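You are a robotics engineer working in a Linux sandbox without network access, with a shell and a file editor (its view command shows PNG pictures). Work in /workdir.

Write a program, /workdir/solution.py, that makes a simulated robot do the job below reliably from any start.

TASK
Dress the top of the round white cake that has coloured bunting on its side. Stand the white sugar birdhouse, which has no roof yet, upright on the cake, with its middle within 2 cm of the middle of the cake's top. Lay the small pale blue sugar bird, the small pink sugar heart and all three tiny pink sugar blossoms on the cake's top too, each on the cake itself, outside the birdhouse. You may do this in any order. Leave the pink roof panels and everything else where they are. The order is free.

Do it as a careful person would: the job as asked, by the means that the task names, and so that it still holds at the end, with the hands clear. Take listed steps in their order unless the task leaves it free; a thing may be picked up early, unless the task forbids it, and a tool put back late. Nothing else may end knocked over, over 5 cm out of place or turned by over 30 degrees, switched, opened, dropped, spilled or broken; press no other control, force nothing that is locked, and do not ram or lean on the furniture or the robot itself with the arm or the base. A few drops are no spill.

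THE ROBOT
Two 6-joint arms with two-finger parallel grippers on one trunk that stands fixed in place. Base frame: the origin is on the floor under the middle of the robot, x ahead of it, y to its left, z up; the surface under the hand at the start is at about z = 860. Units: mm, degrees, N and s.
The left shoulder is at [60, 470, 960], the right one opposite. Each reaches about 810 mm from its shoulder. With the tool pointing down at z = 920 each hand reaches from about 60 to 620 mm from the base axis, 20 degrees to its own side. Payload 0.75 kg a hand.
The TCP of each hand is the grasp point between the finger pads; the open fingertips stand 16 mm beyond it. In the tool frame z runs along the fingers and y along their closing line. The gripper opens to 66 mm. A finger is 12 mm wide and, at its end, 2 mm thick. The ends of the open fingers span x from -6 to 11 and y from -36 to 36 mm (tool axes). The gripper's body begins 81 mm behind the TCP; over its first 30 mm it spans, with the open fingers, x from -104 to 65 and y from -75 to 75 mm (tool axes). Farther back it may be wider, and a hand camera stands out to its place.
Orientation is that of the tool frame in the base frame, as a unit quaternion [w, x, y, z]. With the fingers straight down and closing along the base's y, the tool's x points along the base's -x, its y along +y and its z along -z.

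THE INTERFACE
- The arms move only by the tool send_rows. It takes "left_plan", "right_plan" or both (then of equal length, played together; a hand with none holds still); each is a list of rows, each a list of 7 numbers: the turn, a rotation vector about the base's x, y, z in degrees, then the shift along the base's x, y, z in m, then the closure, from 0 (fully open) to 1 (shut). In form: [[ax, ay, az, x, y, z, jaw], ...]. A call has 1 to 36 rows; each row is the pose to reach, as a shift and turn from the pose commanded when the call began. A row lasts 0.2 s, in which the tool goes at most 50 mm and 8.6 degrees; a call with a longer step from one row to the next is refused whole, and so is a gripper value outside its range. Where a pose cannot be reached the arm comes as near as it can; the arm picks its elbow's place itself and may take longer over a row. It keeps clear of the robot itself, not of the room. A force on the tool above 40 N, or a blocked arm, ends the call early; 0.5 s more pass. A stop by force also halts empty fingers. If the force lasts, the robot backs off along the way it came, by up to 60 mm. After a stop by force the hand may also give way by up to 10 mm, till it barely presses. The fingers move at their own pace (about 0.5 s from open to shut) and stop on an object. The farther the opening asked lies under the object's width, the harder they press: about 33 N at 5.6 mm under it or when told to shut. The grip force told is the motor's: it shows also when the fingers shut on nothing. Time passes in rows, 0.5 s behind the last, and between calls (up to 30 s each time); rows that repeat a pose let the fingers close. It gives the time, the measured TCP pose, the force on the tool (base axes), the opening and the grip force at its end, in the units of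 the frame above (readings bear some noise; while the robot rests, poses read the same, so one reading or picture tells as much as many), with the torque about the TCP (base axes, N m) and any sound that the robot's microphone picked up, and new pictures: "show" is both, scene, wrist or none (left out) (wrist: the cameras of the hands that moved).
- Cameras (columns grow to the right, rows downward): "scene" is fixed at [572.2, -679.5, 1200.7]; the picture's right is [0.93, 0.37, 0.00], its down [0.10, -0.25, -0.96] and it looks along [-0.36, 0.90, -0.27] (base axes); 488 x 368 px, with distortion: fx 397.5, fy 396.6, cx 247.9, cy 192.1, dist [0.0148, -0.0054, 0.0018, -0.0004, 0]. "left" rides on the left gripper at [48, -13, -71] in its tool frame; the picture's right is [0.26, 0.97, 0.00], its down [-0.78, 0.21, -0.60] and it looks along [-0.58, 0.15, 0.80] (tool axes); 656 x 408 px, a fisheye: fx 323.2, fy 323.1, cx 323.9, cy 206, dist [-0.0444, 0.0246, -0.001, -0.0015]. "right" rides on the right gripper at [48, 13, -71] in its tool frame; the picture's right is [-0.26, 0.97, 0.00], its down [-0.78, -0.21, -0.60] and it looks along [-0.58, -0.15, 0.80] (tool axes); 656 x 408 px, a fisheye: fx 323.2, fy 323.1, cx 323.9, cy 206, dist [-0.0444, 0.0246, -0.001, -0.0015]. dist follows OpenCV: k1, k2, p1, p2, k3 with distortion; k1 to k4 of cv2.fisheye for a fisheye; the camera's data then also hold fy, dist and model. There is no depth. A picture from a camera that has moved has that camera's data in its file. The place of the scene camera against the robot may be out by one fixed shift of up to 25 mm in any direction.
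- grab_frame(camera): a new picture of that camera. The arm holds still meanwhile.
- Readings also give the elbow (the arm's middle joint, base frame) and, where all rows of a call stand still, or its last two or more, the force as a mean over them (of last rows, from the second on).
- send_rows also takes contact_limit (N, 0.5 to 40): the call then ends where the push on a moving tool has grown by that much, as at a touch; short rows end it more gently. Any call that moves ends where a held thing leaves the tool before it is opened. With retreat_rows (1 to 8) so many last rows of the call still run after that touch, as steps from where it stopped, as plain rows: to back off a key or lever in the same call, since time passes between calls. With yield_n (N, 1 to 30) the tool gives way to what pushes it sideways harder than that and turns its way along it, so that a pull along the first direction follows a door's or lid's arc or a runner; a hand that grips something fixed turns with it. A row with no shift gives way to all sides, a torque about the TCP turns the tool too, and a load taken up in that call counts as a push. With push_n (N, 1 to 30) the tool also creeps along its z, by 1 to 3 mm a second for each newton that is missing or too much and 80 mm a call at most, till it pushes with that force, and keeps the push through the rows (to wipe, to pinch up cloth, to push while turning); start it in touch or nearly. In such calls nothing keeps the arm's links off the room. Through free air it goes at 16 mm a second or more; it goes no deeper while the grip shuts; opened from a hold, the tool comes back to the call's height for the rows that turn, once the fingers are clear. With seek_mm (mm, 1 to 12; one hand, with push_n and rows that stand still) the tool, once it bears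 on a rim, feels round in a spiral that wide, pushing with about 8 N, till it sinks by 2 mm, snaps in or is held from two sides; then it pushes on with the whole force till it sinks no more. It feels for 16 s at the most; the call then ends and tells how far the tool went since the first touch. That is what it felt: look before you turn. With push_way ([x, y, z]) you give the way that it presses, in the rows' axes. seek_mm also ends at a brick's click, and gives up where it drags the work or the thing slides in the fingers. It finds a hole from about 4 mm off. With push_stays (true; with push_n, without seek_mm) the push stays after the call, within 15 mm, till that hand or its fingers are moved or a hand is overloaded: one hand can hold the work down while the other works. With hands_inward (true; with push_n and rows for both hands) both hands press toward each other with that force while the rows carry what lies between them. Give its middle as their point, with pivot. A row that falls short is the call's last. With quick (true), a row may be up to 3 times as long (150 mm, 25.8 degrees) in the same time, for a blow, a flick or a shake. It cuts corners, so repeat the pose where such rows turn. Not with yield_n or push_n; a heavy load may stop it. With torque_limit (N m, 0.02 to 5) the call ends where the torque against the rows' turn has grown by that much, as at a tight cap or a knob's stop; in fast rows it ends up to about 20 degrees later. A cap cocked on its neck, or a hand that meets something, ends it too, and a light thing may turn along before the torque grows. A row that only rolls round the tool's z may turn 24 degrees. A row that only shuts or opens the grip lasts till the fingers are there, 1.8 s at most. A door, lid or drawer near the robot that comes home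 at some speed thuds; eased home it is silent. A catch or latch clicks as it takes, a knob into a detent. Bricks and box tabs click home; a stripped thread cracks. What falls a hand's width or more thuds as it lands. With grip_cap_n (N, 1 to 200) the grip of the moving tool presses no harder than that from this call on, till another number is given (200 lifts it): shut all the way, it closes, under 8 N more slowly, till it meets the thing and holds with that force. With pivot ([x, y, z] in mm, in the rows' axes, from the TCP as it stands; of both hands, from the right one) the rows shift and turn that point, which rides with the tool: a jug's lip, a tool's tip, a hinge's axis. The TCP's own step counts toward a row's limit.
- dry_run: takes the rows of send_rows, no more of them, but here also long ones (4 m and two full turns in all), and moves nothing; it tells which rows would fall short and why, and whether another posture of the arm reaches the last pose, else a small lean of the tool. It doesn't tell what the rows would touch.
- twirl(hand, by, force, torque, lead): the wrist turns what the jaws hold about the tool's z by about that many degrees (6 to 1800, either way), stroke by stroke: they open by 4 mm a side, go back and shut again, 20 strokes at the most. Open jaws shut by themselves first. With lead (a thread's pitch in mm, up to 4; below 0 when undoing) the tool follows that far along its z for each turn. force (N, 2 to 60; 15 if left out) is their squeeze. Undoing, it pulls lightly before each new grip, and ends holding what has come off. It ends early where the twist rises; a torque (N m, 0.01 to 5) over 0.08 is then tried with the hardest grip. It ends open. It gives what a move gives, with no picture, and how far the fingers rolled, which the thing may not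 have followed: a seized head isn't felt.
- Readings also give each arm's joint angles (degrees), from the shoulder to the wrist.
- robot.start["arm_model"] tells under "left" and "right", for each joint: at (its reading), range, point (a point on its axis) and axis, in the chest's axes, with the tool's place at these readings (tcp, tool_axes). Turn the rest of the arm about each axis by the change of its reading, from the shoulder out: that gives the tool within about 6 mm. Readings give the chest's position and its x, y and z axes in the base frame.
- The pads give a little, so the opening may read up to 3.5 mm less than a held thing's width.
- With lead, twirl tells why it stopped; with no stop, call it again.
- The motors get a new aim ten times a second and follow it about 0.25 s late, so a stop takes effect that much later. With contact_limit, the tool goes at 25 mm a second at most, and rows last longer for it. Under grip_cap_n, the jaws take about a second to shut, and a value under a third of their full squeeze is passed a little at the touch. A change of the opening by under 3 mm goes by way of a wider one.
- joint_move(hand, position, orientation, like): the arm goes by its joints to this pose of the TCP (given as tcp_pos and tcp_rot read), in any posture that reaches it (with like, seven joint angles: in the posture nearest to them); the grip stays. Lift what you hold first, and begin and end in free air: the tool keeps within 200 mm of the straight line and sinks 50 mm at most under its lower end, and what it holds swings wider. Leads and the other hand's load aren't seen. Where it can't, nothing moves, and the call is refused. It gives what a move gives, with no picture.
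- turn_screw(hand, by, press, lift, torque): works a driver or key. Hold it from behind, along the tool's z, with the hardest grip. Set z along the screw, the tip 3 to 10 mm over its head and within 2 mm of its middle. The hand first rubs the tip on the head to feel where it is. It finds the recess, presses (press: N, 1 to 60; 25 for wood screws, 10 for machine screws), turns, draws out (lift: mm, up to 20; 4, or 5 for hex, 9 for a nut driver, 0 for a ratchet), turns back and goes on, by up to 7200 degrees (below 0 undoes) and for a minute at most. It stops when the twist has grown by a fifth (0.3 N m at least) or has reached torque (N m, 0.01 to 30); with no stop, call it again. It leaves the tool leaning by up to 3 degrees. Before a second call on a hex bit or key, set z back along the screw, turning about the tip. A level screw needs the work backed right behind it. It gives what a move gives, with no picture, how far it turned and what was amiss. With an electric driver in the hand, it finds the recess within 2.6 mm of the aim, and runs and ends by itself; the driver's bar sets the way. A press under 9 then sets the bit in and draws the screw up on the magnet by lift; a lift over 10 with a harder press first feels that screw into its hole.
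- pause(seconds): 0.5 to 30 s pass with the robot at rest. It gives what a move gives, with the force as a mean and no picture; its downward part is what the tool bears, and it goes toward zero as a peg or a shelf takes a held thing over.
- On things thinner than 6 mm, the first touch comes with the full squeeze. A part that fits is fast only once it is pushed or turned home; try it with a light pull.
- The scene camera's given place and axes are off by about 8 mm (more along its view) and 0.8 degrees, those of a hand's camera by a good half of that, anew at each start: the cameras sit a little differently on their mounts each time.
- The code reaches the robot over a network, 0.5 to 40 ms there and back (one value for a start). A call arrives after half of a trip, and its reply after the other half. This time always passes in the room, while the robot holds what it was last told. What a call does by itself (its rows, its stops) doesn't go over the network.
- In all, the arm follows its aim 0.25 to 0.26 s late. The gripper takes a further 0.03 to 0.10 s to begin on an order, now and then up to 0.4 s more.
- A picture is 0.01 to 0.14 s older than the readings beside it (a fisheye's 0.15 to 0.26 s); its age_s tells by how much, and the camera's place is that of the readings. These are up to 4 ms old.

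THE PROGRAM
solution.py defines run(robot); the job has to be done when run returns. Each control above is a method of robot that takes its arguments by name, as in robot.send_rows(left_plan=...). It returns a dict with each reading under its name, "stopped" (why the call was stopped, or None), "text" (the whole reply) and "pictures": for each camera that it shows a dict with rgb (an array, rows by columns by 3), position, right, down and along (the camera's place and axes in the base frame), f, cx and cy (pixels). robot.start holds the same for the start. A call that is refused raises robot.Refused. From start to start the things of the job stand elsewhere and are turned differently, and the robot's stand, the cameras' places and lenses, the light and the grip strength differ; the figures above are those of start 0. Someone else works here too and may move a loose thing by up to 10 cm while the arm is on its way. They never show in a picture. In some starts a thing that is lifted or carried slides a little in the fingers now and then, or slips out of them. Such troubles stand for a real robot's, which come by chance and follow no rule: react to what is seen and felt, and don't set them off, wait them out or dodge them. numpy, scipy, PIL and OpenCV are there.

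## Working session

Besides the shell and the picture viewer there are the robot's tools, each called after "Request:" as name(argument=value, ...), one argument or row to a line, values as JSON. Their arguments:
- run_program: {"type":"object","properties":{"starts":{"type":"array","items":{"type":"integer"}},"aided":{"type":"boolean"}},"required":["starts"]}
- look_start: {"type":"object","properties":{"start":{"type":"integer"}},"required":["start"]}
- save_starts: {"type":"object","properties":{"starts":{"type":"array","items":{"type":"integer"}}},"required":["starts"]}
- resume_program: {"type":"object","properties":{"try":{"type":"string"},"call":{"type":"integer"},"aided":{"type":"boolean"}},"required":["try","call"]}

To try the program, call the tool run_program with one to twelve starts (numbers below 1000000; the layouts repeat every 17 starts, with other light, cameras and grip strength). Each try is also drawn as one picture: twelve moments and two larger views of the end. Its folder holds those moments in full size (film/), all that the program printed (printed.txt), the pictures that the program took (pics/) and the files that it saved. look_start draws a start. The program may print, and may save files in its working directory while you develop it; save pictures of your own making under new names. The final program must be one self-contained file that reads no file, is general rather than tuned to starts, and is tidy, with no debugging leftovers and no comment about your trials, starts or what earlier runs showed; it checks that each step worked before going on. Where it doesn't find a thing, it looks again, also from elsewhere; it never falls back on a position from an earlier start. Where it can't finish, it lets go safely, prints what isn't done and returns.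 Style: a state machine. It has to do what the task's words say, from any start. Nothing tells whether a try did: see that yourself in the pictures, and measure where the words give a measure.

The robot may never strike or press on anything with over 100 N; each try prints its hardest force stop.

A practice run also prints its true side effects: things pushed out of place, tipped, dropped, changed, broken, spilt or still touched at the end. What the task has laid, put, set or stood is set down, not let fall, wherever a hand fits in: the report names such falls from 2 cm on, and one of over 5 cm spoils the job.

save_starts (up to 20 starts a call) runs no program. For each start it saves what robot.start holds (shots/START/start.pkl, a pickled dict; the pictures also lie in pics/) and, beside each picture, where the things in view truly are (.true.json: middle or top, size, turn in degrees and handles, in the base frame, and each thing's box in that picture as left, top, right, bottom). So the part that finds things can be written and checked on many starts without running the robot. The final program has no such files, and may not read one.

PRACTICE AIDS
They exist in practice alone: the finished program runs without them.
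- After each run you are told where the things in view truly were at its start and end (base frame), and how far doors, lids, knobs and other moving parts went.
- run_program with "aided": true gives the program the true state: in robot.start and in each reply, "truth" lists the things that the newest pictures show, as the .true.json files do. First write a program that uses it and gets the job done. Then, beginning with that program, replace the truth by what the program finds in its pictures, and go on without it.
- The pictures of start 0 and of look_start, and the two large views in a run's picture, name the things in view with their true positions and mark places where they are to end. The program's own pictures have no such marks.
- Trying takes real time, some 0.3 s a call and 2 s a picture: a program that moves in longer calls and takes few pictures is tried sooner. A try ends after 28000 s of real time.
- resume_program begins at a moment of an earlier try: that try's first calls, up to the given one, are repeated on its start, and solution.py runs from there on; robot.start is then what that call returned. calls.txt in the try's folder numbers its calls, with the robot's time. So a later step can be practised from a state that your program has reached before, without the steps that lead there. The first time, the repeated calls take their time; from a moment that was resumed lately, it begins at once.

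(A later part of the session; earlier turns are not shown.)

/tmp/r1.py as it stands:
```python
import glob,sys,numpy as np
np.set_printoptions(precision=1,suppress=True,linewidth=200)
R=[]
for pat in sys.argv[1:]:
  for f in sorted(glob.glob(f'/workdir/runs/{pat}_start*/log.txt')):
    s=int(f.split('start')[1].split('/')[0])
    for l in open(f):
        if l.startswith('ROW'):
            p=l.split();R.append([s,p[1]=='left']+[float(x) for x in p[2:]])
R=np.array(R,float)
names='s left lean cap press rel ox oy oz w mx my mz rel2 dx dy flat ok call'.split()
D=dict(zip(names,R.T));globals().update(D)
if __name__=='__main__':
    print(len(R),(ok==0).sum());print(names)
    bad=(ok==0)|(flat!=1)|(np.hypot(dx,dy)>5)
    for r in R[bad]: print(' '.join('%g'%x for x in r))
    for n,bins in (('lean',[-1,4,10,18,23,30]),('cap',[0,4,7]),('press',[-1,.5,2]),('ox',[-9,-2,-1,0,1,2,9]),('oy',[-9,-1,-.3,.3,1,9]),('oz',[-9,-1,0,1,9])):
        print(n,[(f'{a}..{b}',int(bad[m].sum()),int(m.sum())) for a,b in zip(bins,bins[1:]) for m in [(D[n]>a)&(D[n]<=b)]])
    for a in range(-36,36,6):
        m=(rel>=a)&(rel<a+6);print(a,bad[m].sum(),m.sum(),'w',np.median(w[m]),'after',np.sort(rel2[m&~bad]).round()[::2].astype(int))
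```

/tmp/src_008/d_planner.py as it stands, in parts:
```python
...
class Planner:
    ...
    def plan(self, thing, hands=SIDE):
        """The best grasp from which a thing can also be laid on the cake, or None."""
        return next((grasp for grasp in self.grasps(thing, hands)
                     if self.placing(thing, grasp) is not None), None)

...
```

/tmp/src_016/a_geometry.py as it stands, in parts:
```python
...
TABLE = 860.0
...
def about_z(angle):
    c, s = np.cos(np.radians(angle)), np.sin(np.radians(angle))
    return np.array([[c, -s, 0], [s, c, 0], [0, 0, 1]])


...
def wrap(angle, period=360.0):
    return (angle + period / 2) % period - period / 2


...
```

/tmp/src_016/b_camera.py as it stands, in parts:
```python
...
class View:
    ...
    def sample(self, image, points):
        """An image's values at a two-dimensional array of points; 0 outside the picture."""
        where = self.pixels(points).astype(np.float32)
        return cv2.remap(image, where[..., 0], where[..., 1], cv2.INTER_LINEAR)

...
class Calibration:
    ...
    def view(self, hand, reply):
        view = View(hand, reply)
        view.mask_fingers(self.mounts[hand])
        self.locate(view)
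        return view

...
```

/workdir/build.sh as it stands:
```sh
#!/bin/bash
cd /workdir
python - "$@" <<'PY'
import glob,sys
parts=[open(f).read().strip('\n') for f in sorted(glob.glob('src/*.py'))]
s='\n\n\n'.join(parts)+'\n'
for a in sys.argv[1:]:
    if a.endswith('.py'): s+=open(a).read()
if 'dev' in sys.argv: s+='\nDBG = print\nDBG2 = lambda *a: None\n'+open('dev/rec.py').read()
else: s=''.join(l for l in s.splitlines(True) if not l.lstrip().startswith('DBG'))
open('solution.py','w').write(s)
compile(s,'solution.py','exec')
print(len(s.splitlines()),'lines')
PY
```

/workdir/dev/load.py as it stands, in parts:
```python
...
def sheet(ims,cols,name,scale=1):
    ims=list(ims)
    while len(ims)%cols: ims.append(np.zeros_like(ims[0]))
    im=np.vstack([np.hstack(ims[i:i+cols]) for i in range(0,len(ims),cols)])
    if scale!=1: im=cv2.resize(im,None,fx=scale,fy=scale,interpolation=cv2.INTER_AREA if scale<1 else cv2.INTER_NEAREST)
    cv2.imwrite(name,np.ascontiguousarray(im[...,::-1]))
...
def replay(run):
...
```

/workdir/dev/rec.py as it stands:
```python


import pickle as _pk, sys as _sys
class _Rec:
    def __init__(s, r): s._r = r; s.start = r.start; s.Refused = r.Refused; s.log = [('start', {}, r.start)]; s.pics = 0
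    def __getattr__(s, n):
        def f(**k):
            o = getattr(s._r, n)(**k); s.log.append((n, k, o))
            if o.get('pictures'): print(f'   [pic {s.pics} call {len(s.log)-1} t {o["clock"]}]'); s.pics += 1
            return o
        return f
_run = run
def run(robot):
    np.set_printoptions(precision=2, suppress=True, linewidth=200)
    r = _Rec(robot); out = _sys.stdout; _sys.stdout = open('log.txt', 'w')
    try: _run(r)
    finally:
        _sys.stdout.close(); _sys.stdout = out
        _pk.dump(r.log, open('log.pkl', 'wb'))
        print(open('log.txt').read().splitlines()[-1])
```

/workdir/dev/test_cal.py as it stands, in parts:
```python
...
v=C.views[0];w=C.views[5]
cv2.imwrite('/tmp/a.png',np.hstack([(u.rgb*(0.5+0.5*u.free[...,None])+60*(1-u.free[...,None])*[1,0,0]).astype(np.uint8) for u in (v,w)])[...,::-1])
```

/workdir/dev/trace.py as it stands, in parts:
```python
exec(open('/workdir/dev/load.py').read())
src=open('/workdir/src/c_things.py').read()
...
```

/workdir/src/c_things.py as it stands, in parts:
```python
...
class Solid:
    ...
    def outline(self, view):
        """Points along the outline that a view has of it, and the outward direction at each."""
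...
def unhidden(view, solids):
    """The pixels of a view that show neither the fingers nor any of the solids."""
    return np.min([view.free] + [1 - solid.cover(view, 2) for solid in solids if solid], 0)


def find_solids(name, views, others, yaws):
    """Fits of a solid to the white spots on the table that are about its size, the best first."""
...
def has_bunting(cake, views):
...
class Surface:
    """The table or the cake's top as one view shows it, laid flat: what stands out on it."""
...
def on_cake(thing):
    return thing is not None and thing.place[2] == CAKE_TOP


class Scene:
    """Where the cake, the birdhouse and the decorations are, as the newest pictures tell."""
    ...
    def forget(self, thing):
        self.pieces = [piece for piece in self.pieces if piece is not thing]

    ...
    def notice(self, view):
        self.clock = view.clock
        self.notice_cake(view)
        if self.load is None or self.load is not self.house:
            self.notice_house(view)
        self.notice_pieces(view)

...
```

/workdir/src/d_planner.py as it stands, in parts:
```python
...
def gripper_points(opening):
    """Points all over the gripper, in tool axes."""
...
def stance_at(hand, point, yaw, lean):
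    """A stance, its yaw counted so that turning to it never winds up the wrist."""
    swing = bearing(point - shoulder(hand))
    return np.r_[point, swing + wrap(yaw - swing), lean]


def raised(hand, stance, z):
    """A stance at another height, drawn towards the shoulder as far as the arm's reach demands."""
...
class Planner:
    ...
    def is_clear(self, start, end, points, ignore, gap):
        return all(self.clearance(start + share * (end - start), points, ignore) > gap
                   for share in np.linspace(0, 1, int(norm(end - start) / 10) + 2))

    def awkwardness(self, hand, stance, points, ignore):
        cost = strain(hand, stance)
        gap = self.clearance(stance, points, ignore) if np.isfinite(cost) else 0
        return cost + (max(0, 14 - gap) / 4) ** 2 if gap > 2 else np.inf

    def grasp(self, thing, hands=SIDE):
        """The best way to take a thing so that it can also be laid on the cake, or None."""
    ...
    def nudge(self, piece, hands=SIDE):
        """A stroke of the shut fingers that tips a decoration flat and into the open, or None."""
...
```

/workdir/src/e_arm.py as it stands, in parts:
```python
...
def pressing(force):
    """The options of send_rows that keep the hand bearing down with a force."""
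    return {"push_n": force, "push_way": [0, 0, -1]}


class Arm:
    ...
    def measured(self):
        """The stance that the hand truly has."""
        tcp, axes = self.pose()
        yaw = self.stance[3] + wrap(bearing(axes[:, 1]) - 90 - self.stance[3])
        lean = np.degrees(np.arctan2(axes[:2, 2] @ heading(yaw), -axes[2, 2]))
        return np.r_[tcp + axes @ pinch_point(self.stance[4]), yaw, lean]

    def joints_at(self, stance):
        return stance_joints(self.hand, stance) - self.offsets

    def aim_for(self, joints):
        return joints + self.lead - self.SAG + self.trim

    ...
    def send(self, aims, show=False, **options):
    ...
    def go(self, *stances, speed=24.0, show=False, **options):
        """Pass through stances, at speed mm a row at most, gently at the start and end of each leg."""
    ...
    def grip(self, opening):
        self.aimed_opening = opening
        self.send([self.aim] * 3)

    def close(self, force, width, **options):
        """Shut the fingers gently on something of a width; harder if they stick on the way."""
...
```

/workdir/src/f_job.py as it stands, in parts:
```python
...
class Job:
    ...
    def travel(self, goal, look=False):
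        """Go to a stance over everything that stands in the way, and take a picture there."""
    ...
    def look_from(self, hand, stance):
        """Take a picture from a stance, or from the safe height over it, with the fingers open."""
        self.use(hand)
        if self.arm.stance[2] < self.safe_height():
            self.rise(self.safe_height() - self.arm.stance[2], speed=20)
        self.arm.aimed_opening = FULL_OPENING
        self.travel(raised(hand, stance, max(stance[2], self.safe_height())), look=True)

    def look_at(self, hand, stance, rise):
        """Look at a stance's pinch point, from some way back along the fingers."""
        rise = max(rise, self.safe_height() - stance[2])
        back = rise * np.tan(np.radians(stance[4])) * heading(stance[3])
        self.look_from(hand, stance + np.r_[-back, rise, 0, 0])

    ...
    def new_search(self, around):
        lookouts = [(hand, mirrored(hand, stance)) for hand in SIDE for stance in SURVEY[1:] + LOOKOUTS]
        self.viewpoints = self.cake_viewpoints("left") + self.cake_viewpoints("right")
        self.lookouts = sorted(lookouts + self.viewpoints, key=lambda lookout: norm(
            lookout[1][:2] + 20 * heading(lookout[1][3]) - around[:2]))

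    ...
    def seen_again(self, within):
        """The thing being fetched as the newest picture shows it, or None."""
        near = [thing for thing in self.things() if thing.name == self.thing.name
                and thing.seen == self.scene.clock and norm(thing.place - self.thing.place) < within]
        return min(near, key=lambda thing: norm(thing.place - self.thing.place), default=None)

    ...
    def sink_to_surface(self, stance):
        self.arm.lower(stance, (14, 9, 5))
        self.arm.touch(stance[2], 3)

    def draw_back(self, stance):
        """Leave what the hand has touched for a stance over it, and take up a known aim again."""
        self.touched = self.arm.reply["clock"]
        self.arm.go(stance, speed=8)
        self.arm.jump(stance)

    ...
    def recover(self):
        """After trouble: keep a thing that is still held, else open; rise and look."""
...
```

```bash
cd /workdir; for r in 021_start19 021_start26; do echo == $r; grep -n -B3 -A13 -E '^take heart' runs/$r/log.txt | grep -v -E 'house fit|pieces' | cut -c1-150 | head -60; done
```

```text
== 021_start19
60-   [pic 15 call 44 t 153.8]
62-   moved [-0.91 -0.69  0.  ] [260.71 172.48 860.   -52.98  21.  ] Grasp  gap 60.0
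63:take heart [262. 173. 882. -53.  21.]
64-   lower 14 [-0.33 -0.96  2.54] 7.5
65-   lower 9 [-0.62 -0.62  0.77] 8.2
66-   lower 5 [-0.83 -0.35 -0.36] 6.4
67-   touch 3 1.6 [-0.85 -0.81 -0.36] 7.6 158.4
68-   touch 2 0.3 [-0.68 -1.13 -0.36] 14.4 159.4
69-   touch 2 0.3 [-0.68 -1.03 -0.36] 6.0 160.3
70-   close 0.0 0.1 [-0.07 -0.12 -0.38] 7.0 166.9
71-   close 0.0 0.6 [-0.06 -0.16 -0.37] 7.5 167.8
72-   width 0.0 13.2 [-0.06 -0.16  0.32]
73-take: the fingers missed the heart
74-recover heart [261. 172. 861. -53.  21.]
75-   [pic 16 call 56 t 175.0]
--
83-   [pic 18 call 60 t 192.5]
85-   moved [-0.32 -0.66  0.  ] [244.67 177.52 860.   -61.04  21.  ] Grasp  gap 60.0
86:take heart [245. 178. 882. -61.  21.]
87-   lower 14 [-1.   -1.14  0.35] 7.8
88-   lower 9 [ 0.14 -0.32  1.66] 7.3
89-   lower 5 [0.08 0.04 1.16] 8.2
90-   touch 4 1.4 [-0.29  0.19  1.16] 8.0 197.2
91-   touch 2 0.4 [-0.41 -0.02  1.16] 10.5 198.4
92-   touch 2 0.4 [-0.56 -0.17  1.16] 8.5 199.3
93-   close 0.1 3.4 [-0.05  0.35  1.18] 10.7 204.7
94-   close 0.1 3.3 [-0.05  0.35  1.18] 6.7 205.6
95-   width 0.1 13.3 [-0.05  0.35  0.44]
96-take: the fingers missed the heart
97-recover heart [245. 178. 859. -61.  21.]
98-   [pic 19 call 72 t 212.8]
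--
222-   [pic 36 call 164 t 418.9]
224-   moved [-0.78 -0.67  0.  ] [247.88  77.84 860.   -62.59  21.  ] Grasp  gap 29.0
225:take heart [249.  79. 882. -63.  21.]
226-   lower 14 [-1.03 -0.28  2.09] 7.9
227-   lower 9 [-1.03 -0.14 -0.63] 6.6
228-   lower 5 [-0.81 -0.53 -0.34] 7.2
229-   touch 3 0.6 [-0.06 -0.15 -0.34] 11.1 423.5
230-   touch 2 0.5 [ 0.04 -0.15 -0.34] 8.6 424.5
231-   close 12.9 5.1 [ 1.08  0.44 -0.33] 6.8 428.2
232-   close 12.9 5.0 [ 1.18  0.45 -0.33] 8.3 429.1
233-   width 12.9 12.5 [1.18 0.45 0.56]
234-carry heart [248.  78. 876. -63.  21.]
235-   [pic 37 call 173 t 436.1]
237-lower heart [394.  -9. 977. -60.  21.]
238-   lay [393.58  -8.81 960.  ] [393.58  -8.81 960.   -60.    21.  ] 13.0
== 021_start26
60-   [pic 15 call 45 t 162.9]
62-   moved [-0.68 -0.09  0.  ] [373.98 180.93 860.   -42.51  15.  ] Grasp  gap 47.4
63:take heart [375. 181. 882. -43.  15.]
64-   lower 14 [ 0.86  0.87 -0.18] 5.2
65-   lower 9 [0.32 0.02 0.32] 5.9
66-   lower 5 [-0.52 -0.63  0.03] 5.0
67-   touch 3 0.1 [-0.58 -0.49  0.03] 10.6 167.3
68-   touch 2 0.1 [-0.58 -0.49  0.03] 7.6 168.2
69-   close 0.0 0.5 [-1.24 -0.54  0.14] 10.9 172.8
70-   close 0.0 0.3 [-1.24 -0.54  0.14] 3.7 173.7
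71-   width 0.0 12.8 [-1.24 -0.54  0.24]
72-take: the fingers missed the heart
73-recover heart [374. 181. 860. -43.  15.]
74-   [pic 16 call 56 t 180.9]
76-choose heart [ 364.  190. 1027.  -43.   15.]
--
194-   [pic 35 call 137 t 412.2]
196-   moved [-0.52 -1.35  0.  ] [334.9  189.29 860.   -47.33  26.  ] Grasp  gap 60.0
197:take heart [335. 191. 882. -47.  26.]
198-   lower 14 [-0.32 -0.32  0.22] 6.1
199-   lower 9 [-0.47 -0.87 -0.06] 5.6
200-   lower 5 [-0.38 -0.23 -0.09] 5.0
201-   touch 3 0.5 [ 0.06 -0.34 -0.09] 6.0 416.8
202-   touch 2 0.1 [ 0.27 -0.64 -0.09] 14.1 417.7
203-   touch 2 0.2 [ 0.17 -0.55 -0.09] 4.2 418.7
204-   close 0.0 1.2 [-2.55 -2.72 -0.19] 7.6 422.0
205-   close 0.0 2.0 [-2.55 -2.72 -0.19] 7.5 422.9
206-   width 0.0 12.9 [-2.55 -2.72  0.08]
207-take: the fingers missed the heart
208-recover heart [335. 189. 860. -47.  26.]
209-   [pic 36 call 149 t 430.7]
--
268-   [pic 45 call 194 t 542.5]
270-   moved [-0.6  -0.46  0.  ] [284.9  201.12 860.   -51.75  26.  ] Grasp  gap 60.0
271:take heart [286. 202. 882. -52.  26.]
272-   lower 14 [ 0.33 -0.26  1.13] 5.6
273-   lower 9 [-0.5  -0.44  0.24] 6.2
274-   lower 5 [-0.14  0.01  0.37] 5.6
275-   touch 3 1.3 [-0.08 -0.59  0.37] 6.3 547.0
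276-   touch 2 0.4 [-0.01 -0.51  0.37] 12.3 548.0
277-   touch 2 0.4 [-0.01 -0.51  0.37] 5.8 548.9
278-   close 12.3 4.4 [-1.22 -0.68  0.34] 9.0 551.9
279-   close 12.3 3.8 [-1.22 -0.68  0.34] 3.9 552.8
280-   width 12.3 13.0 [-1.22 -0.68  0.35]
281-take: stopped in row 4 (left hand): the held thing left the tool; the commanded pose is now the measured one
282-recover heart [286. 199. 871. -52.  26.]
283-   [pic 46 call 207 t 561.6]
--
296-   [pic 49 call 212 t 584.8]
298-   moved [-0.71 -1.07  0.  ] [279.76 206.31 860.   -51.56  26.  ] Grasp  gap 60.0
299:take heart [280. 207. 882. -52.  26.]
300-   lower 14 [ 0.15 -0.04  1.29] 6.7
301-   lower 9 [-1.31 -1.62 -0.25] 6.9
302-   lower 5 [-0.38 -0.12  0.31] 6.5
303-   touch 3 0.8 [-0.49 -0.22  0.31] 6.7 589.4
304-   touch 2 0.1 [-0.38 -0.25  0.31] 15.3 590.3
305-   touch 2 0.2 [-0.51 -0.12  0.31] -0.7 591.2
306-   close 13.2 5.3 [-1.03 -0.87  0.49] 7.1 595.6
307-   close 13.2 4.7 [-1.03 -0.87  0.49] 5.9 596.5
308-   width 13.2 13.0 [-1.03 -0.87  0.37]
```

```bash
cd /workdir; cat > /tmp/g2.py <<'E'
exec(open('/workdir/dev/load.py').read())
import re
ims=[]
for run,idx in (('021_start19',(15,18,36)),('021_start26',(15,35,45,49)),('021_start29',(15,19,22))):
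    L,V,C=replay(run)
    cake=next(f for f in find_solids("cake",V[:10],[],(0,)) if f.support>0.4 and has_bunting(f,V[:10]))
    S=Scene(cake,V[:10])
    log=open(f'/workdir/runs/{run}/log.txt').read().split('\n')
    for i in idx:
        v=V[i];s=Surface(v,unhidden(v,[cake]),cake,TABLE)
        k=next(j for j,l in enumerate(log) if l.startswith(f'   [pic {i} '))
        l=next(l for l in log[k:] if l.startswith('   moved'))
        st=np.array(l.split('[')[2].split(']')[0].split(),float)
        w=next(l for l in log[k:] if l.startswith('   width')).split()[1]
        g=np.mgrid[-15:15:0.1,-15:15:0.1].transpose(1,2,0)
        pts=st[:3]+np.dstack([-g[...,0],-g[...,1],0*g[...,0]+3])@about_z(st[3]).T
        im=np.uint8(v.sample(v.rgb,pts)).copy()
        cv2.line(im,(0,150),(300,150),(0,255,0),1);cv2.line(im,(150,0),(150,300),(0,255,0),1)
        cv2.putText(im,f'{run[-2:]}/{i} l{st[4]:.0f} w{w}',(5,20),0,0.7,(255,255,0),2)
        ims.append(im)
sheet(ims,5,'/tmp/a.png',1)
E
python /tmp/g2.py
```

```text
(no output)
```

View /tmp/a.png

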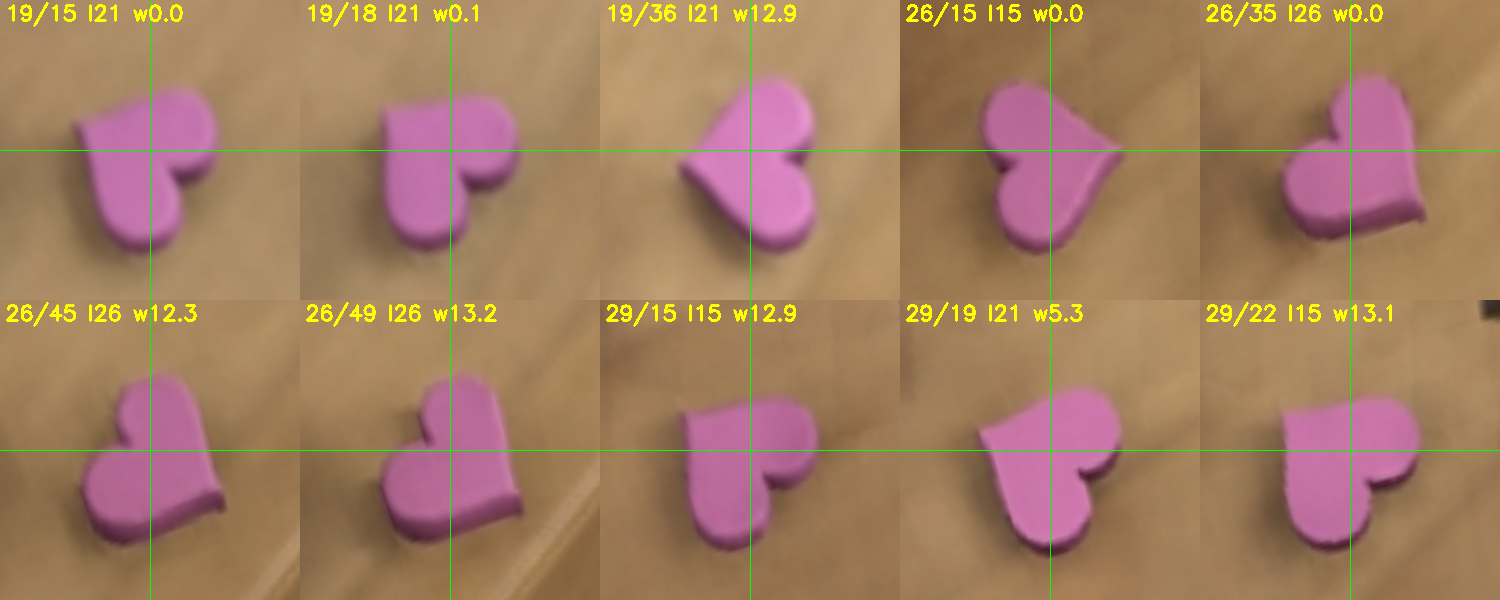

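```bash
cd /workdir; cp -r src /tmp/src_021; cat > dev/exp_heart.py <<'E'


def tip_of(piece):
    g = np.mgrid[-12:12:0.25, -12:12:0.25].reshape(2, -1).T
    hull = piece.outline.astype(np.float32)
    pts = g[[cv2.pointPolygonTest(hull, (float(a), float(b)), False) > 0 for a, b in g]]
    z = (pts - pts.mean(0)) @ [1, 1j]
    minor = np.angle((z ** 2).sum(), deg=True) / 2 + 90
    third = np.angle((z ** 3).sum(), deg=True) / 3
    return min((third + k * 120 for k in range(3)), key=lambda a: abs(wrap(a - minor, 180)))


class Job(Job):
    def choose(self):
        if getattr(self, "busy", False):
            return None
        self.busy = True
        scene, planner = self.scene, self.planner
        rng = np.random.default_rng(int(abs(self.robot.start["left_tcp_pos"][0] * 100 + self.robot.start["right_tcp_pos"][1] * 7)))
        thing, done, searches = None, 0, 0
        while done < 55 and searches < 30:
            try:
                if thing is None:
                    hearts = [p for p in scene.pieces if p.name == "heart" and not on_cake(p)]
                    options = [(p, g) for p in hearts for g in [planner.grasp(p)] if g]
                    searches += 1
                    if not options and hearts and planner.nudge(hearts[0]):
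                        self.thing, self.plan = hearts[0], planner.nudge(hearts[0])
                        state = self.approach
                        while state in (self.approach, self.align, self.nudge):
                            state = state()
                        continue
                    if not options:
                        if not self.lookouts: break
                        self.look_from(*self.lookouts.pop(0)); continue
                    self.thing, self.plan = min(options, key=lambda o: o[1].stance[4])
                    self.look_at(self.plan.hand, self.plan.stance, 60)
                    thing = self.seen_again(30)
                    if thing is None:
                        scene.forget(self.thing); continue
                    base = self.plan.stance.copy()
                    self.arm.grip(30)
                    self.travel(raised(self.arm.hand, base, 882), look=True)
                    self.thing = thing; thing = self.seen_again(14)
                    if thing is None or not thing.flat:
                        thing = None; continue
                arm, points = self.arm, gripper_points(30)
                for _ in range(300):
                    lean, yaw = rng.choice([0, 8, 15, 21, 21, 26, 26, 31]), arm.stance[3] + rng.uniform(-70, 70)
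                    yaw += wrap(tip_of(thing) - yaw, 45) if _ < 30 else 0
                    st = stance_at(arm.hand, thing.place, yaw, lean)
                    if planner.awkwardness(arm.hand, st, points, thing) < 5 and planner.is_clear(arm.stance, st + [0, 0, 22, 0, 0], points, thing, 5): break
                else:
                    scene.forget(thing); thing = None; continue
                self.thing = thing
                arm.go(raised(arm.hand, st, 882), speed=10, show=True)
                scene.notice(self.calibration.view(arm.hand, arm.reply))
                thing = self.seen_again(14)
                if thing is None or not thing.flat:
                    thing = None; continue
                self.thing = thing
                cap, fwd, press = rng.choice([4, 6]), rng.uniform(-2, 4.5), rng.choice([0, 1])
                tip = tip_of(thing)
                st[3] += wrap(tip + rng.uniform(-12, 12) - st[3], 45)
                local = thing.outline @ about_z(st[3])[:2, :2]
                width = np.ptp(local[:, 1])
                st[:3] = thing.place + about_z(st[3]) @ [fwd, local[:, 1].min() + width / 2, 0]
                arm.grip(width + 14)
                self.sink_to_surface(st)
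                m0 = arm.measured()
                off = about_z(m0[3]).T @ (m0[:3] - thing.place)
                rel = wrap(tip - m0[3])
                t0 = arm.reply["clock"]
                if press:
                    arm.close(float(cap), width, **pressing(1))
                else:
                    arm.lead[:] = 0
                    arm.aim = arm.aim_for(arm.joints_at(arm.stance))
                    arm.close(float(cap), width)
                m1, w = arm.measured(), arm.opening
                ok = 11 < w < width + 1.5
                t1 = arm.reply["clock"] - t0
                arm.grip(width + 10)
                self.draw_back(raised(arm.hand, arm.stance, 882))
                arm.grip(30)
                arm.send([arm.aim] * 2, show=True)
                scene.notice(self.calibration.view(arm.hand, arm.reply))
                new = self.seen_again(40)
                after = (wrap(tip_of(new) - m0[3]), *(about_z(m0[3]).T @ (new.place - thing.place))[:2], new.flat) if new else (np.nan,) * 4
                print("ROW", arm.hand, lean, cap, press, *np.round([rel, *off, w, *(about_z(m0[3]).T @ (m1[:3] - m0[:3])), *after], 1), int(ok), round(t1, 1))
                done += 1
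                thing = new if new and new.flat else None
                if thing is None:
                    self.new_search(arm.stance)
                    self.look_at(arm.hand, arm.stance, 50)
            except Interrupted as trouble:
                print("trouble", trouble)
                self.recover(); thing = None
        return self.finish
E
./build.sh dev dev/exp_heart.py
```

```text
1845 lines
```

Request:
run_program(
  starts=[19,26,29,0,3,4,5,13],
)

```text
start 19: the program ran to its end; ended at 484 s after 183 calls; force stops 0; side effects: sugar heart is still touched; sugar heart was let fall 2 cm into its place; picture: runs/022_start19/film.png
truly, at the start (base frame, mm): sugar bird middle [492.0, 254.0, 862.0], turned 4.0 degrees; display cake top top [340.0, 0.0, 960.0], turned -90.0 degrees; sugar blossom middle [255.0, -219.0, 862.0], turned 166.0 degrees; sugar blossom middle [345.0, 295.0, 862.0], turned 173.0 degrees; sugar heart middle [258.0, 172.0, 861.0], turned 99.0 degrees; sugar birdhouse middle [477.0, -70.0, 905.0], turned 0.0 degrees; display cake middle [340.0, 0.0, 910.0], turned -90.0 degrees; kitchen scale tare button middle [524.0, 680.0, 879.0], slid to -0.0 (shut 0.0, open 2.0); dried paste offcut middle [541.0, 624.0, 862.0], turned -55.0 degrees; kitchen scale middle [610.0, 735.0, 869.0], turned -90.0 degrees; gum paste ball middle [600.0, 530.0, 884.0]
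truly, at the end (base frame, mm): sugar bird middle [492.0, 254.0, 862.0], turned 4.0 degrees; display cake top top [340.0, 0.0, 960.0], turned -90.0 degrees; sugar blossom middle [255.0, -219.0, 862.0], turned 166.0 degrees; sugar blossom middle [345.0, 295.0, 862.0], turned 173.0 degrees; sugar birdhouse middle [477.0, -70.0, 905.0], turned 0.0 degrees
truly, parts that move: kitchen scale tare button slides from 0 (shut) to 2 (open) mm: -0 at the start, -0 to -0 on the way, -0 at the end; plunger button slides from 0 (shut) to 5 (open) mm: -0 at the start, -0 to -0 on the way, -0 at the end; turntable plate turns from 0 (shut) to 360 (open) degrees: -0 at the start, -0 to -0 on the way, -0 at the end
Not done, or not seen done: bird, heart, blossom, blossom, blossom, birdhouse

start 26: the program ran to its end; ended at 892 s after 470 calls; force stops 0; side effects: sugar heart on the floor; sugar heart was dropped, not set down; sugar heart was let fall 85 cm into its place; picture: runs/022_start26/film.png
truly, at the start (base frame, mm): sugar bird middle [438.0, 193.0, 862.0], turned 88.0 degrees; display cake top top [390.0, 0.0, 960.0], turned -90.0 degrees; sugar blossom middle [402.0, -278.0, 862.0], turned -72.0 degrees; sugar blossom middle [505.0, 139.0, 862.0], turned -20.0 degrees; sugar heart middle [376.0, 179.0, 861.0], turned -33.0 degrees; sugar birdhouse middle [547.0, -100.0, 905.0], turned 0.0 degrees; display cake middle [390.0, 0.0, 910.0], turned -90.0 degrees
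truly, at the end (base frame, mm): sugar bird middle [438.0, 193.0, 862.0], turned 88.0 degrees; display cake top top [390.0, 0.0, 960.0], turned -90.0 degrees; sugar blossom middle [402.0, -278.0, 862.0], turned -72.0 degrees; sugar blossom middle [505.0, 139.0, 862.0], turned -20.0 degrees; sugar birdhouse middle [547.0, -100.0, 905.0], turned 0.0 degrees
truly, parts that move: turntable plate turns from 0 (shut) to 360 (open) degrees: -0 at the start, -0 to -0 on the way, -0 at the end; kitchen scale tare button slides from 0 (shut) to 2 (open) mm: -0 at the start, -0 to -0 on the way, -0 at the end; plunger button slides from 0 (shut) to 5 (open) mm: -0 at the start, -0 to -0 on the way, -0 at the end
Not done, or not seen done: bird, heart, blossom, blossom, blossom, birdhouse

start 29: the program ran to its end; ended at 1667 s after 968 calls; force stops 0; side effects: none; picture: runs/022_start29/film.png
truly, at the start (base frame, mm): sugar bird middle [509.0, 169.0, 862.0], turned -61.0 degrees; display cake top top [340.0, 0.0, 960.0], turned -90.0 degrees; sugar blossom middle [341.0, -126.0, 862.0], turned 95.0 degrees; sugar blossom middle [322.0, -290.0, 862.0], turned 120.0 degrees; sugar heart middle [477.0, 234.0, 861.0], turned 116.0 degrees; sugar birdhouse middle [433.0, -136.0, 905.0], turned 0.0 degrees; display cake middle [340.0, 0.0, 910.0], turned -90.0 degrees; drying pad middle [635.0, 195.0, 869.0], turned -94.0 degrees; sugar disc middle [660.0, 197.0, 876.0], turned -90.0 degrees; gum paste sheet middle [590.0, 410.0, 872.0]
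truly, at the end (base frame, mm): sugar bird middle [461.0, 189.0, 862.0], turned -63.0 degrees; display cake top top [340.0, 0.0, 960.0], turned -90.0 degrees; sugar blossom middle [341.0, -126.0, 862.0], turned 95.0 degrees; sugar blossom middle [322.0, -290.0, 862.0], turned 120.0 degrees; sugar heart middle [438.0, 226.0, 861.0], turned -122.0 degrees; sugar birdhouse middle [433.0, -136.0, 905.0], turned 0.0 degrees
truly, parts that move: plunger button slides from 0 (shut) to 5 (open) mm: -0 at the start, -0 to -0 on the way, -0 at the end; turntable plate turns from 0 (shut) to 360 (open) degrees: -0 at the start, -0 to -0 on the way, -0 at the end; kitchen scale tare button slides from 0 (shut) to 2 (open) mm: -0 at the start, -0 to -0 on the way, -0 at the end
Not done, or not seen done: bird, heart, blossom, blossom, blossom, birdhouse

start 0: the program ran to its end; ended at 1476 s after 891 calls; force stops 0; side effects: none; picture: runs/022_start0/film.png
truly, at the start (base frame, mm): sugar bird middle [503.0, 207.0, 862.0], turned 102.0 degrees; display cake top top [340.0, 0.0, 960.0], turned -90.0 degrees; sugar blossom middle [454.0, -238.0, 862.0], turned 72.0 degrees; sugar blossom middle [373.0, -131.0, 862.0], turned 65.0 degrees; sugar blossom middle [403.0, 236.0, 862.0], turned 31.0 degrees; sugar heart middle [427.0, 162.0, 861.0], turned -27.0 degrees; sugar birdhouse middle [329.0, -240.0, 905.0], turned 0.0 degrees; display cake middle [340.0, 0.0, 910.0], turned -90.0 degrees; kitchen scale tare button middle [524.0, 680.0, 879.0], slid to -0.0 (shut 0.0, open 2.0); dried paste offcut middle [541.0, 624.0, 862.0], turned -55.0 degrees; gum paste ball middle [600.0, 530.0, 884.0]; kitchen scale middle [610.0, 735.0, 869.0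], turned -90.0 degrees
truly, at the end (base frame, mm): sugar bird middle [503.0, 207.0, 862.0], turned 102.0 degrees; display cake top top [340.0, 0.0, 960.0], turned -90.0 degrees; sugar blossom middle [454.0, -238.0, 862.0], turned 72.0 degrees; sugar blossom middle [373.0, -131.0, 862.0], turned 65.0 degrees; sugar blossom middle [403.0, 236.0, 862.0], turned 31.0 degrees; sugar heart middle [335.0, 214.0, 861.0], turned 119.0 degrees; sugar birdhouse middle [329.0, -240.0, 905.0], turned 0.0 degrees
truly, parts that move: kitchen scale tare button slides from 0 (shut) to 2 (open) mm: -0 at the start, -0 to -0 on the way, -0 at the end; plunger button slides from 0 (shut) to 5 (open) mm: -0 at the start, -0 to -0 on the way, -0 at the end; turntable plate turns from 0 (shut) to 360 (open) degrees: -0 at the start, -0 to -0 on the way, -0 at the end
Not done, or not seen done: bird, heart, blossom, blossom, blossom, birdhouse

start 3: the program ran to its end; ended at 717 s after 331 calls; force stops 0; side effects: sugar heart tipped; sugar heart on the floor; picture: runs/022_start3/film.png
truly, at the start (base frame, mm): sugar bird middle [465.0, 319.0, 862.0], turned 65.0 degrees; display cake top top [340.0, 50.0, 960.0], turned -90.0 degrees; sugar blossom middle [386.0, -229.0, 862.0], turned 106.0 degrees; sugar blossom middle [462.0, -161.0, 862.0], turned -64.0 degrees; sugar blossom middle [457.0, 284.0, 862.0], turned 14.0 degrees; sugar heart middle [346.0, 281.0, 861.0], turned -48.0 degrees; sugar birdhouse middle [374.0, -83.0, 905.0], turned 0.0 degrees; display cake middle [340.0, 50.0, 910.0], turned -90.0 degrees; drying pad middle [635.0, 245.0, 869.0], turned -94.0 degrees; sugar roof panel middle [642.0, -103.0, 877.0], turned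 -84.0 degrees
truly, at the end (base frame, mm): sugar bird middle [465.0, 319.0, 862.0], turned 65.0 degrees; display cake top top [340.0, 50.0, 960.0], turned -90.0 degrees; sugar birdhouse middle [374.0, -83.0, 905.0], turned 0.0 degrees
truly, parts that move: plunger button slides from 0 (shut) to 5 (open) mm: -0 at the start, -0 to -0 on the way, -0 at the end; turntable plate turns from 0 (shut) to 360 (open) degrees: -0 at the start, -0 to -0 on the way, -0 at the end; kitchen scale tare button slides from 0 (shut) to 2 (open) mm: -0 at the start, -0 to -0 on the way, -0 at the end
Not done, or not seen done: bird, heart, blossom, blossom, blossom, birdhouse

start 4: the program ran to its end; ended at 1619 s after 948 calls; force stops 0; side effects: none; picture: runs/022_start4/film.png
truly, at the start (base frame, mm): sugar bird middle [422.0, 124.0, 862.0], turned 33.0 degrees; display cake top top [340.0, 0.0, 960.0], turned -90.0 degrees; sugar blossom middle [301.0, -209.0, 862.0], turned 55.0 degrees; sugar blossom middle [512.0, 257.0, 862.0], turned -107.0 degrees; sugar heart middle [263.0, 134.0, 861.0], turned -84.0 degrees; sugar birdhouse middle [441.0, -316.0, 905.0], turned 0.0 degrees; display cake middle [340.0, 0.0, 910.0], turned -90.0 degrees; sugar perch middle [602.0, 245.0, 880.0], turned -90.0 degrees
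truly, at the end (base frame, mm): sugar bird middle [422.0, 124.0, 862.0], turned 33.0 degrees; display cake top top [340.0, 0.0, 960.0], turned -90.0 degrees; sugar blossom middle [301.0, -209.0, 862.0], turned 55.0 degrees; sugar blossom middle [512.0, 257.0, 862.0], turned -107.0 degrees; sugar heart middle [375.0, 376.0, 861.0], turned 128.0 degrees; sugar birdhouse middle [441.0, -316.0, 905.0], turned 0.0 degrees
truly, parts that move: plunger button slides from 0 (shut) to 5 (open) mm: -0 at the start, -0 to -0 on the way, -0 at the end; turntable plate turns from 0 (shut) to 360 (open) degrees: -0 at the start, -0 to -0 on the way, -0 at the end; kitchen scale tare button slides from 0 (shut) to 2 (open) mm: -0 at the start, -0 to -0 on the way, -0 at the end
Not done, or not seen done: bird, heart, blossom, blossom, blossom, birdhouse

start 5: the program ran to its end; ended at 290 s after 69 calls; force stops 0; side effects: none; picture: runs/022_start5/film.png
truly, at the start (base frame, mm): sugar bird middle [441.0, 184.0, 862.0], turned 24.0 degrees; display cake top top [340.0, 0.0, 960.0], turned -90.0 degrees; sugar blossom middle [372.0, -265.0, 862.0], turned -46.0 degrees; sugar blossom middle [364.0, -200.0, 862.0], turned -43.0 degrees; sugar heart middle [384.0, 134.0, 861.0], turned -142.0 degrees; sugar birdhouse middle [401.0, -160.0, 905.0], turned 0.0 degrees; display cake middle [340.0, 0.0, 910.0], turned -90.0 degrees
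truly, at the end (base frame, mm): sugar bird middle [441.0, 184.0, 862.0], turned 24.0 degrees; display cake top top [340.0, 0.0, 960.0], turned -90.0 degrees; sugar blossom middle [372.0, -265.0, 862.0], turned -46.0 degrees; sugar blossom middle [364.0, -200.0, 862.0], turned -43.0 degrees; sugar heart middle [417.0, 184.0, 861.0], turned 160.0 degrees; sugar birdhouse middle [401.0, -160.0, 905.0], turned 0.0 degrees
truly, parts that move: plunger button slides from 0 (shut) to 5 (open) mm: -0 at the start, -0 to -0 on the way, -0 at the end; turntable plate turns from 0 (shut) to 360 (open) degrees: -0 at the start, -0 to -0 on the way, -0 at the end; kitchen scale tare button slides from 0 (shut) to 2 (open) mm: -0 at the start, -0 to -0 on the way, -0 at the end
Not done, or not seen done: bird, heart, blossom, blossom, blossom, birdhouse

start 13: the program ran to its end; ended at 638 s after 160 calls; force stops 0; side effects: none; picture: runs/022_start13/film.png
truly, at the start (base frame, mm): sugar bird middle [510.0, 203.0, 862.0], turned 162.0 degrees; display cake top top [340.0, 0.0, 960.0], turned -90.0 degrees; sugar blossom middle [471.0, -271.0, 862.0], turned -32.0 degrees; sugar blossom middle [428.0, 307.0, 862.0], turned -81.0 degrees; sugar heart middle [434.0, 107.0, 861.0], turned -122.0 degrees; sugar birdhouse middle [481.0, -163.0, 905.0], turned 0.0 degrees; display cake middle [340.0, 0.0, 910.0], turned -90.0 degrees; sugar roof panel middle [642.0, -153.0, 877.0], turned -84.0 degrees
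truly, at the end (base frame, mm): sugar bird middle [510.0, 203.0, 862.0], turned 162.0 degrees; display cake top top [339.0, 1.0, 960.0], turned -90.0 degrees; sugar blossom middle [471.0, -271.0, 862.0], turned -32.0 degrees; sugar blossom middle [428.0, 307.0, 862.0], turned -81.0 degrees; sugar birdhouse middle [481.0, -163.0, 905.0], turned 0.0 degrees
truly, parts that move: plunger button slides from 0 (shut) to 5 (open) mm: -0 at the start, -0 to -0 on the way, -0 at the end; turntable plate turns from 0 (shut) to 360 (open) degrees: -0 at the start, -0 to -0 on the way, -0 at the end
Not done, or not seen done: bird, heart, blossom, blossom, blossom, birdhouse
```

```bash
cd /workdir; cat > /tmp/r3.py <<'E'
__name__='x';exec(open('/tmp/r1.py').read())
bad=(ok==0)|(flat!=1)|(np.hypot(dx,dy)>6)
print(len(R),bad.sum());print(names)
fam=abs(np.round(rel/45))*45; D['fam']=fam; D['mis']=mis=(abs(rel)-fam)
for r in R[bad]: print(' '.join('%g'%x for x in r))
for n,bins in (('fam',[-1,1,46,91,136,181]),('mis',[-20,-8,-4,0,4,8,20]),('lean',[-1,4,10,18,23,28,40]),('cap',[0,4,7,20]),('press',[-1,.5,2]),('ox',[-9,-2,-1,0,1,2,3,4,9]),('oz',[-9,-1,0,1,9])):
    print(n,[(f'{a}..{b}',int(bad[m].sum()),int(m.sum())) for a,b in zip(bins,bins[1:]) for m in [(D[n]>a)&(D[n]<=b)]])
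for f in (0,45,90,135,180):
    m=(fam==f)&~bad
    if m.sum(): print(f,'w',np.percentile(w[m],[0,10,50,90,100]),'move',np.percentile(np.hypot(dx,dy)[m],[50,90,100]),[(f'{a}..{b}',int(bad[k].sum()),int(k.sum())) for a,b in zip([-9,-1,1,3],[-1,1,3,9]) for k in [(ox>a)&(ox<=b)&(fam==f)]])
for p in (0,1):
  for c in (4,6):
    m=(press==p)&(cap==c);print(p,c,m.sum(),bad[m].sum(),'time',np.percentile(call[m],[10,50,90,100]),'side',np.percentile(abs(my[m]),[50,90,100]),'mz',np.percentile(mz[m],[0,10,50,90,100]))
E
python /tmp/r3.py 022; grep -c ROW runs/022*/log.txt; grep trouble runs/022*/log.txt | cut -c1-150 | sort | uniq -c
```

```text
219 55
['s', 'left', 'lean', 'cap', 'press', 'rel', 'ox', 'oy', 'oz', 'w', 'mx', 'my', 'mz', 'rel2', 'dx', 'dy', 'flat', 'ok', 'call']
0 1 8 4 0 -1.8 -0.7 -0.2 0.1 22.5 -0.2 0.3 -0 -4 0.4 0.3 1 0 14
0 1 31 6 0 -40.9 -2.2 0.9 -0.7 9 0 1.6 0.7 -46.1 1.6 3.3 1 0 7.5
0 1 8 6 1 11.1 -1.9 -0.1 0.4 0 0 -0.5 0 -91 37.7 -3.1 1 0 4.5
0 1 8 6 0 172.4 -0.7 -1 0.4 10.5 -0.2 1.8 -0 178.1 -23.5 -0.8 1 0 7.5
0 1 15 4 0 91.6 3.3 2.2 0.4 9.3 -0.1 0.2 -0.6 139.5 -9.7 3.6 1 0 11.8
0 1 21 4 0 -143.8 -2 -0.4 -0.3 8.1 0 -0.2 0.7 -149.8 5.4 1.3 1 0 3.9
0 1 26 4 1 -98.4 3.7 -1.3 -0.5 0.3 0.3 -0.3 0 -140.8 -15.6 1.9 1 0 4.7
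0 1 31 4 0 -131.2 3.1 0.3 -0.6 10.7 -0.2 -0.5 -0 -123.2 -1 -0.5 1 0 13.5
0 1 26 4 1 -175 -0.5 0.5 -0.6 1.1 -0.4 0.4 -0 103.7 19.3 5 1 0 4.9
13 1 15 4 0 -123.6 -2.9 1.6 1.2 0 -0.2 0.8 0 nan nan nan nan 0 10.8
13 0 26 6 1 -90.8 2.4 -1.5 0.2 0 1.5 0.3 0.2 nan nan nan nan 0 5
19 1 26 4 0 45.8 1.1 -1 0.3 0 -0.9 0.3 -0.3 67.8 13.2 1.3 1 0 4.7
26 1 21 6 1 -37 -0.8 2.2 0.2 12.2 0.4 -1.5 -0.1 -59.6 34.6 3.2 1 1 5.4
26 1 31 6 1 -99.1 4.3 -2 0.3 0.2 -0.3 0.3 0 -75.1 -15.9 -2.2 1 0 4.7
26 1 8 4 1 -125.3 2.6 1 0.6 0.1 -0.2 -0.4 0.2 nan nan nan nan 0 6
26 1 26 6 0 142.2 0.5 0.1 0.3 0 -0.8 0.2 0.2 124 -17.2 -1 1 0 4.5
26 1 21 6 0 98.3 3.4 1.5 0.5 0 -0.4 0.1 0 116.9 -10.1 -1.5 1 0 4.3
26 1 8 6 1 131.3 4.5 -0.4 0.6 0 -0.2 0.3 -0 102.9 -8.6 0.6 1 0 4.3
26 1 21 6 1 95.9 2.5 0.5 0.2 0 0 -0 0.1 nan nan nan nan 0 4.5
26 1 26 6 1 -41.2 5.2 0.7 0.7 0 -0.5 -1 -0.2 60.6 -12.3 -4.7 1 0 4.7
26 1 21 4 1 98 3.7 1.1 0.7 0 -0.2 0.4 0 nan nan nan nan 0 4.9
29 1 26 4 0 -3.5 6.3 -0.5 -0.6 0.1 -0.2 -0.9 0.1 -5.1 -15.5 20.2 1 0 13
29 1 31 4 1 83.9 -2.3 0.1 -0.4 11 -0.6 -0.8 0.2 83.2 0.4 -1.4 1 0 8.7
29 1 21 6 0 100.1 4 0.5 -0.8 0.1 0.3 0.9 0.3 171.2 -11.1 -0.4 1 0 14.7
29 1 21 6 0 -168.8 0.4 1.7 -1 10.3 0.3 -0.8 0.4 106.9 -4.6 0.6 1 0 11.9
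29 1 26 6 0 128.6 5.2 -0.8 -0.9 0 0.3 -3.4 -0.1 nan nan nan nan 0 5.7
29 1 8 4 1 123.1 2.2 -0.7 -0.5 8.6 1 -0 0 109.4 -3.8 -1.1 1 0 5
29 1 31 6 0 -88.6 -1.1 -0.9 -1.1 12.4 0 0.6 0.1 -91.1 9.4 -3 1 1 7.5
29 1 15 4 0 -169.2 2 -0.6 -0.3 17.6 -0 1.8 0.1 -170.1 0.1 0.5 1 0 13.4
29 1 31 4 0 -179.6 -2.1 -1 -0.2 22.9 0.3 0.6 -0.3 177.2 6.8 0.2 0 0 14.6
29 1 26 6 1 -38.5 0.6 1.8 -1 0 0.1 -1 -0.1 nan nan nan nan 0 7.5
29 1 31 4 0 56 -3.2 -0.6 -0.4 15.3 0.1 2.1 -0.3 56.6 -0.1 0.1 1 0 13.7
29 1 31 4 0 44.5 4.4 -1.6 -0.6 17.2 -0.4 2.8 0.2 43.2 -0.2 1.7 1 0 13.6
3 1 26 6 0 -40.8 -1.6 1.1 0.2 0.2 0 0.1 -0 -99.3 28.3 -0 1 0 4.2
3 1 26 6 1 -173.3 0.5 1.2 0.2 0.1 0.8 0.8 1.8 -177.9 8.2 2.3 1 0 4.7
3 1 21 4 0 -141 4.4 0.8 0.3 0 -0 -0.5 0.1 nan nan nan nan 0 4.6
3 1 8 4 1 -101.4 2.7 -0.9 0.8 0 -0.1 0.1 0 nan nan nan nan 0 4.5
3 1 21 6 1 87.3 3.6 1.9 -0.2 0 0.7 0.6 0.3 nan nan nan nan 0 4
3 1 8 6 1 -140.3 5.5 1.5 0.4 0 -0.5 -0.5 -0.1 nan nan nan nan 0 4.1
4 1 31 4 1 -135.3 4.5 2 0.8 0 -1.1 -0.4 -0.1 -34.3 -12.9 -4.6 1 0 4.9
4 1 21 4 0 -5.8 4.6 -0.4 0.6 0.7 0.3 2.7 0.3 3.5 -6.9 -0.1 1 0 8.9
4 1 21 6 0 145.5 4.7 0.1 0.6 0 -0.6 -0.1 -0 153.9 -14.1 3.7 1 0 4.5
4 1 26 6 1 133.1 3.2 0 0.7 0.1 -0.2 0.1 -0 97.4 -8.9 -1.7 1 0 4.5
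4 1 21 4 1 90.7 4.9 1.8 0.7 0 -1.1 0.6 0.1 131.4 -9.2 3.3 1 0 4.8
4 1 26 6 0 143.3 5.2 2.9 0.7 0 0.4 -1.9 -0 nan nan nan nan 0 4.9
4 1 26 4 1 81.9 5.3 0.3 0.6 0 0.1 0.5 0 nan nan nan nan 0 4.7
4 1 21 6 1 82.6 3.3 0.3 0.6 0.1 0.2 -1.3 -0 117.7 -10.1 -0.3 1 0 4.3
4 1 8 6 1 -136.9 4.7 0.8 1 0 0 1.3 -0 -90.5 -6.8 2.8 1 0 4.7
4 1 0 4 0 -44.1 5.2 0.6 0.9 18.1 0.1 1.4 0.2 -44.2 -0.1 0.1 1 0 13
4 1 26 6 1 -87.4 4.7 -0.6 0.8 0 0.6 -0 0 -142.1 -11.9 0.2 1 0 4.3
4 1 15 4 1 176.4 -1.4 -1.3 1.1 0.1 -0.8 -0.1 -0.4 27.8 -32.1 2.2 1 0 9.5
4 1 21 4 0 100.3 2.3 3 0.7 0 -0.3 0.1 0 nan nan nan nan 0 5.5
4 1 21 4 0 124.3 3.6 -0.8 1.1 0.5 0.1 -3.4 -0 nan nan nan nan 0 4.3
4 1 21 4 0 128 2 -0.7 0.8 18.8 -0.1 -1.2 -0.3 126.1 -0.1 0 1 0 13.5
4 1 21 6 1 -4.1 4.6 -0.5 0.5 0 0.1 0.4 -0 nan nan nan nan 0 6.3
fam [('-1..1', 5, 24), ('1..46', 9, 60), ('46..91', 17, 56), ('91..136', 17, 56), ('136..181', 7, 23)]
mis [('-20..-8', 8, 38), ('-8..-4', 10, 32), ('-4..0', 11, 42), ('0..4', 8, 34), ('4..8', 7, 37), ('8..20', 11, 36)]
lean [('-1..4', 1, 23), ('4..10', 9, 33), ('10..18', 4, 29), ('18..23', 17, 60), ('23..28', 15, 54), ('28..40', 9, 20)]
cap [('0..4', 28, 116), ('4..7', 27, 103), ('7..20', 0, 0)]
press [('-1..0.5', 28, 112), ('0.5..2', 27, 107)]
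ox [('-9..-2', 6, 15), ('-2..-1', 4, 27), ('-1..0', 4, 26), ('0..1', 4, 24), ('1..2', 3, 39), ('2..3', 6, 29), ('3..4', 10, 26), ('4..9', 18, 33)]
oz [('-9..-1', 3, 5), ('-1..0', 15, 94), ('0..1', 34, 111), ('1..9', 3, 9)]
0 w [12.7 13.7 15.2 15.6 17. ] move [1.2 2.8 4.5] [('-9..-1', 1, 5), ('-1..1', 1, 7), ('1..3', 0, 6), ('3..9', 3, 6)]
45 w [11.3 12.7 13.  13.5 15.4] move [1.2 2.5 5.6] [('-9..-1', 3, 11), ('-1..1', 2, 10), ('1..3', 1, 22), ('3..9', 3, 17)]
90 w [11.4 12.5 13.1 13.5 13.9] move [1.3 2.3 3.4] [('-9..-1', 2, 11), ('-1..1', 0, 12), ('1..3', 4, 17), ('3..9', 11, 16)]
135 w [12.  12.4 13.1 13.7 14.5] move [1.  2.3 3.8] [('-9..-1', 2, 10), ('-1..1', 1, 11), ('1..3', 3, 18), ('3..9', 11, 17)]
180 w [14.1 14.5 14.9 15.6 15.7] move [0.9 1.3 1.6] [('-9..-1', 2, 5), ('-1..1', 4, 10), ('1..3', 1, 5), ('3..9', 0, 3)]
0 4 59 17 time [ 3.9  9.6 13.5 14.6] side [0.6 2.1 3.4] mz [-0.6 -0.3  0.   0.2  0.7]
0 6 53 11 time [ 3.9  5.7 12.8 14.7] side [0.8 2.  3.8] mz [-0.3 -0.1  0.   0.2  0.7]
1 4 57 11 time [ 4.4  5.7  9.  13.5] side [0.6 1.8 2.6] mz [-0.4 -0.1  0.   0.2  0.4]
1 6 50 16 time [4.3 4.8 6.1 7.5] side [0.5 1.3 2.6] mz [-0.2 -0.1  0.   0.2  1.8]
runs/022_start0/log.txt:55
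runs/022_start13/log.txt:5
runs/022_start19/log.txt:7
runs/022_start26/log.txt:26
runs/022_start29/log.txt:55
runs/022_start3/log.txt:16
runs/022_start4/log.txt:55
runs/022_start5/log.txt:0
      1 runs/022_start0/log.txt:trouble stopped in row 1 (left hand): the held thing left the tool; the commanded pose is now the measured one
      1 runs/022_start19/log.txt:trouble stopped in row 1 (left hand): the held thing left the tool; the commanded pose is now the measured one
      1 runs/022_start29/log.txt:trouble stopped in row 3 (left hand): the held thing left the tool; the commanded pose is now the measured one
      2 runs/022_start4/log.txt:trouble stopped in row 6 (left hand): the held thing left the tool; the commanded pose is now the measured one
      1 runs/022_start5/log.txt:trouble stopped in row 2 (left hand): the held thing left the tool; the commanded pose is now the measured one
```

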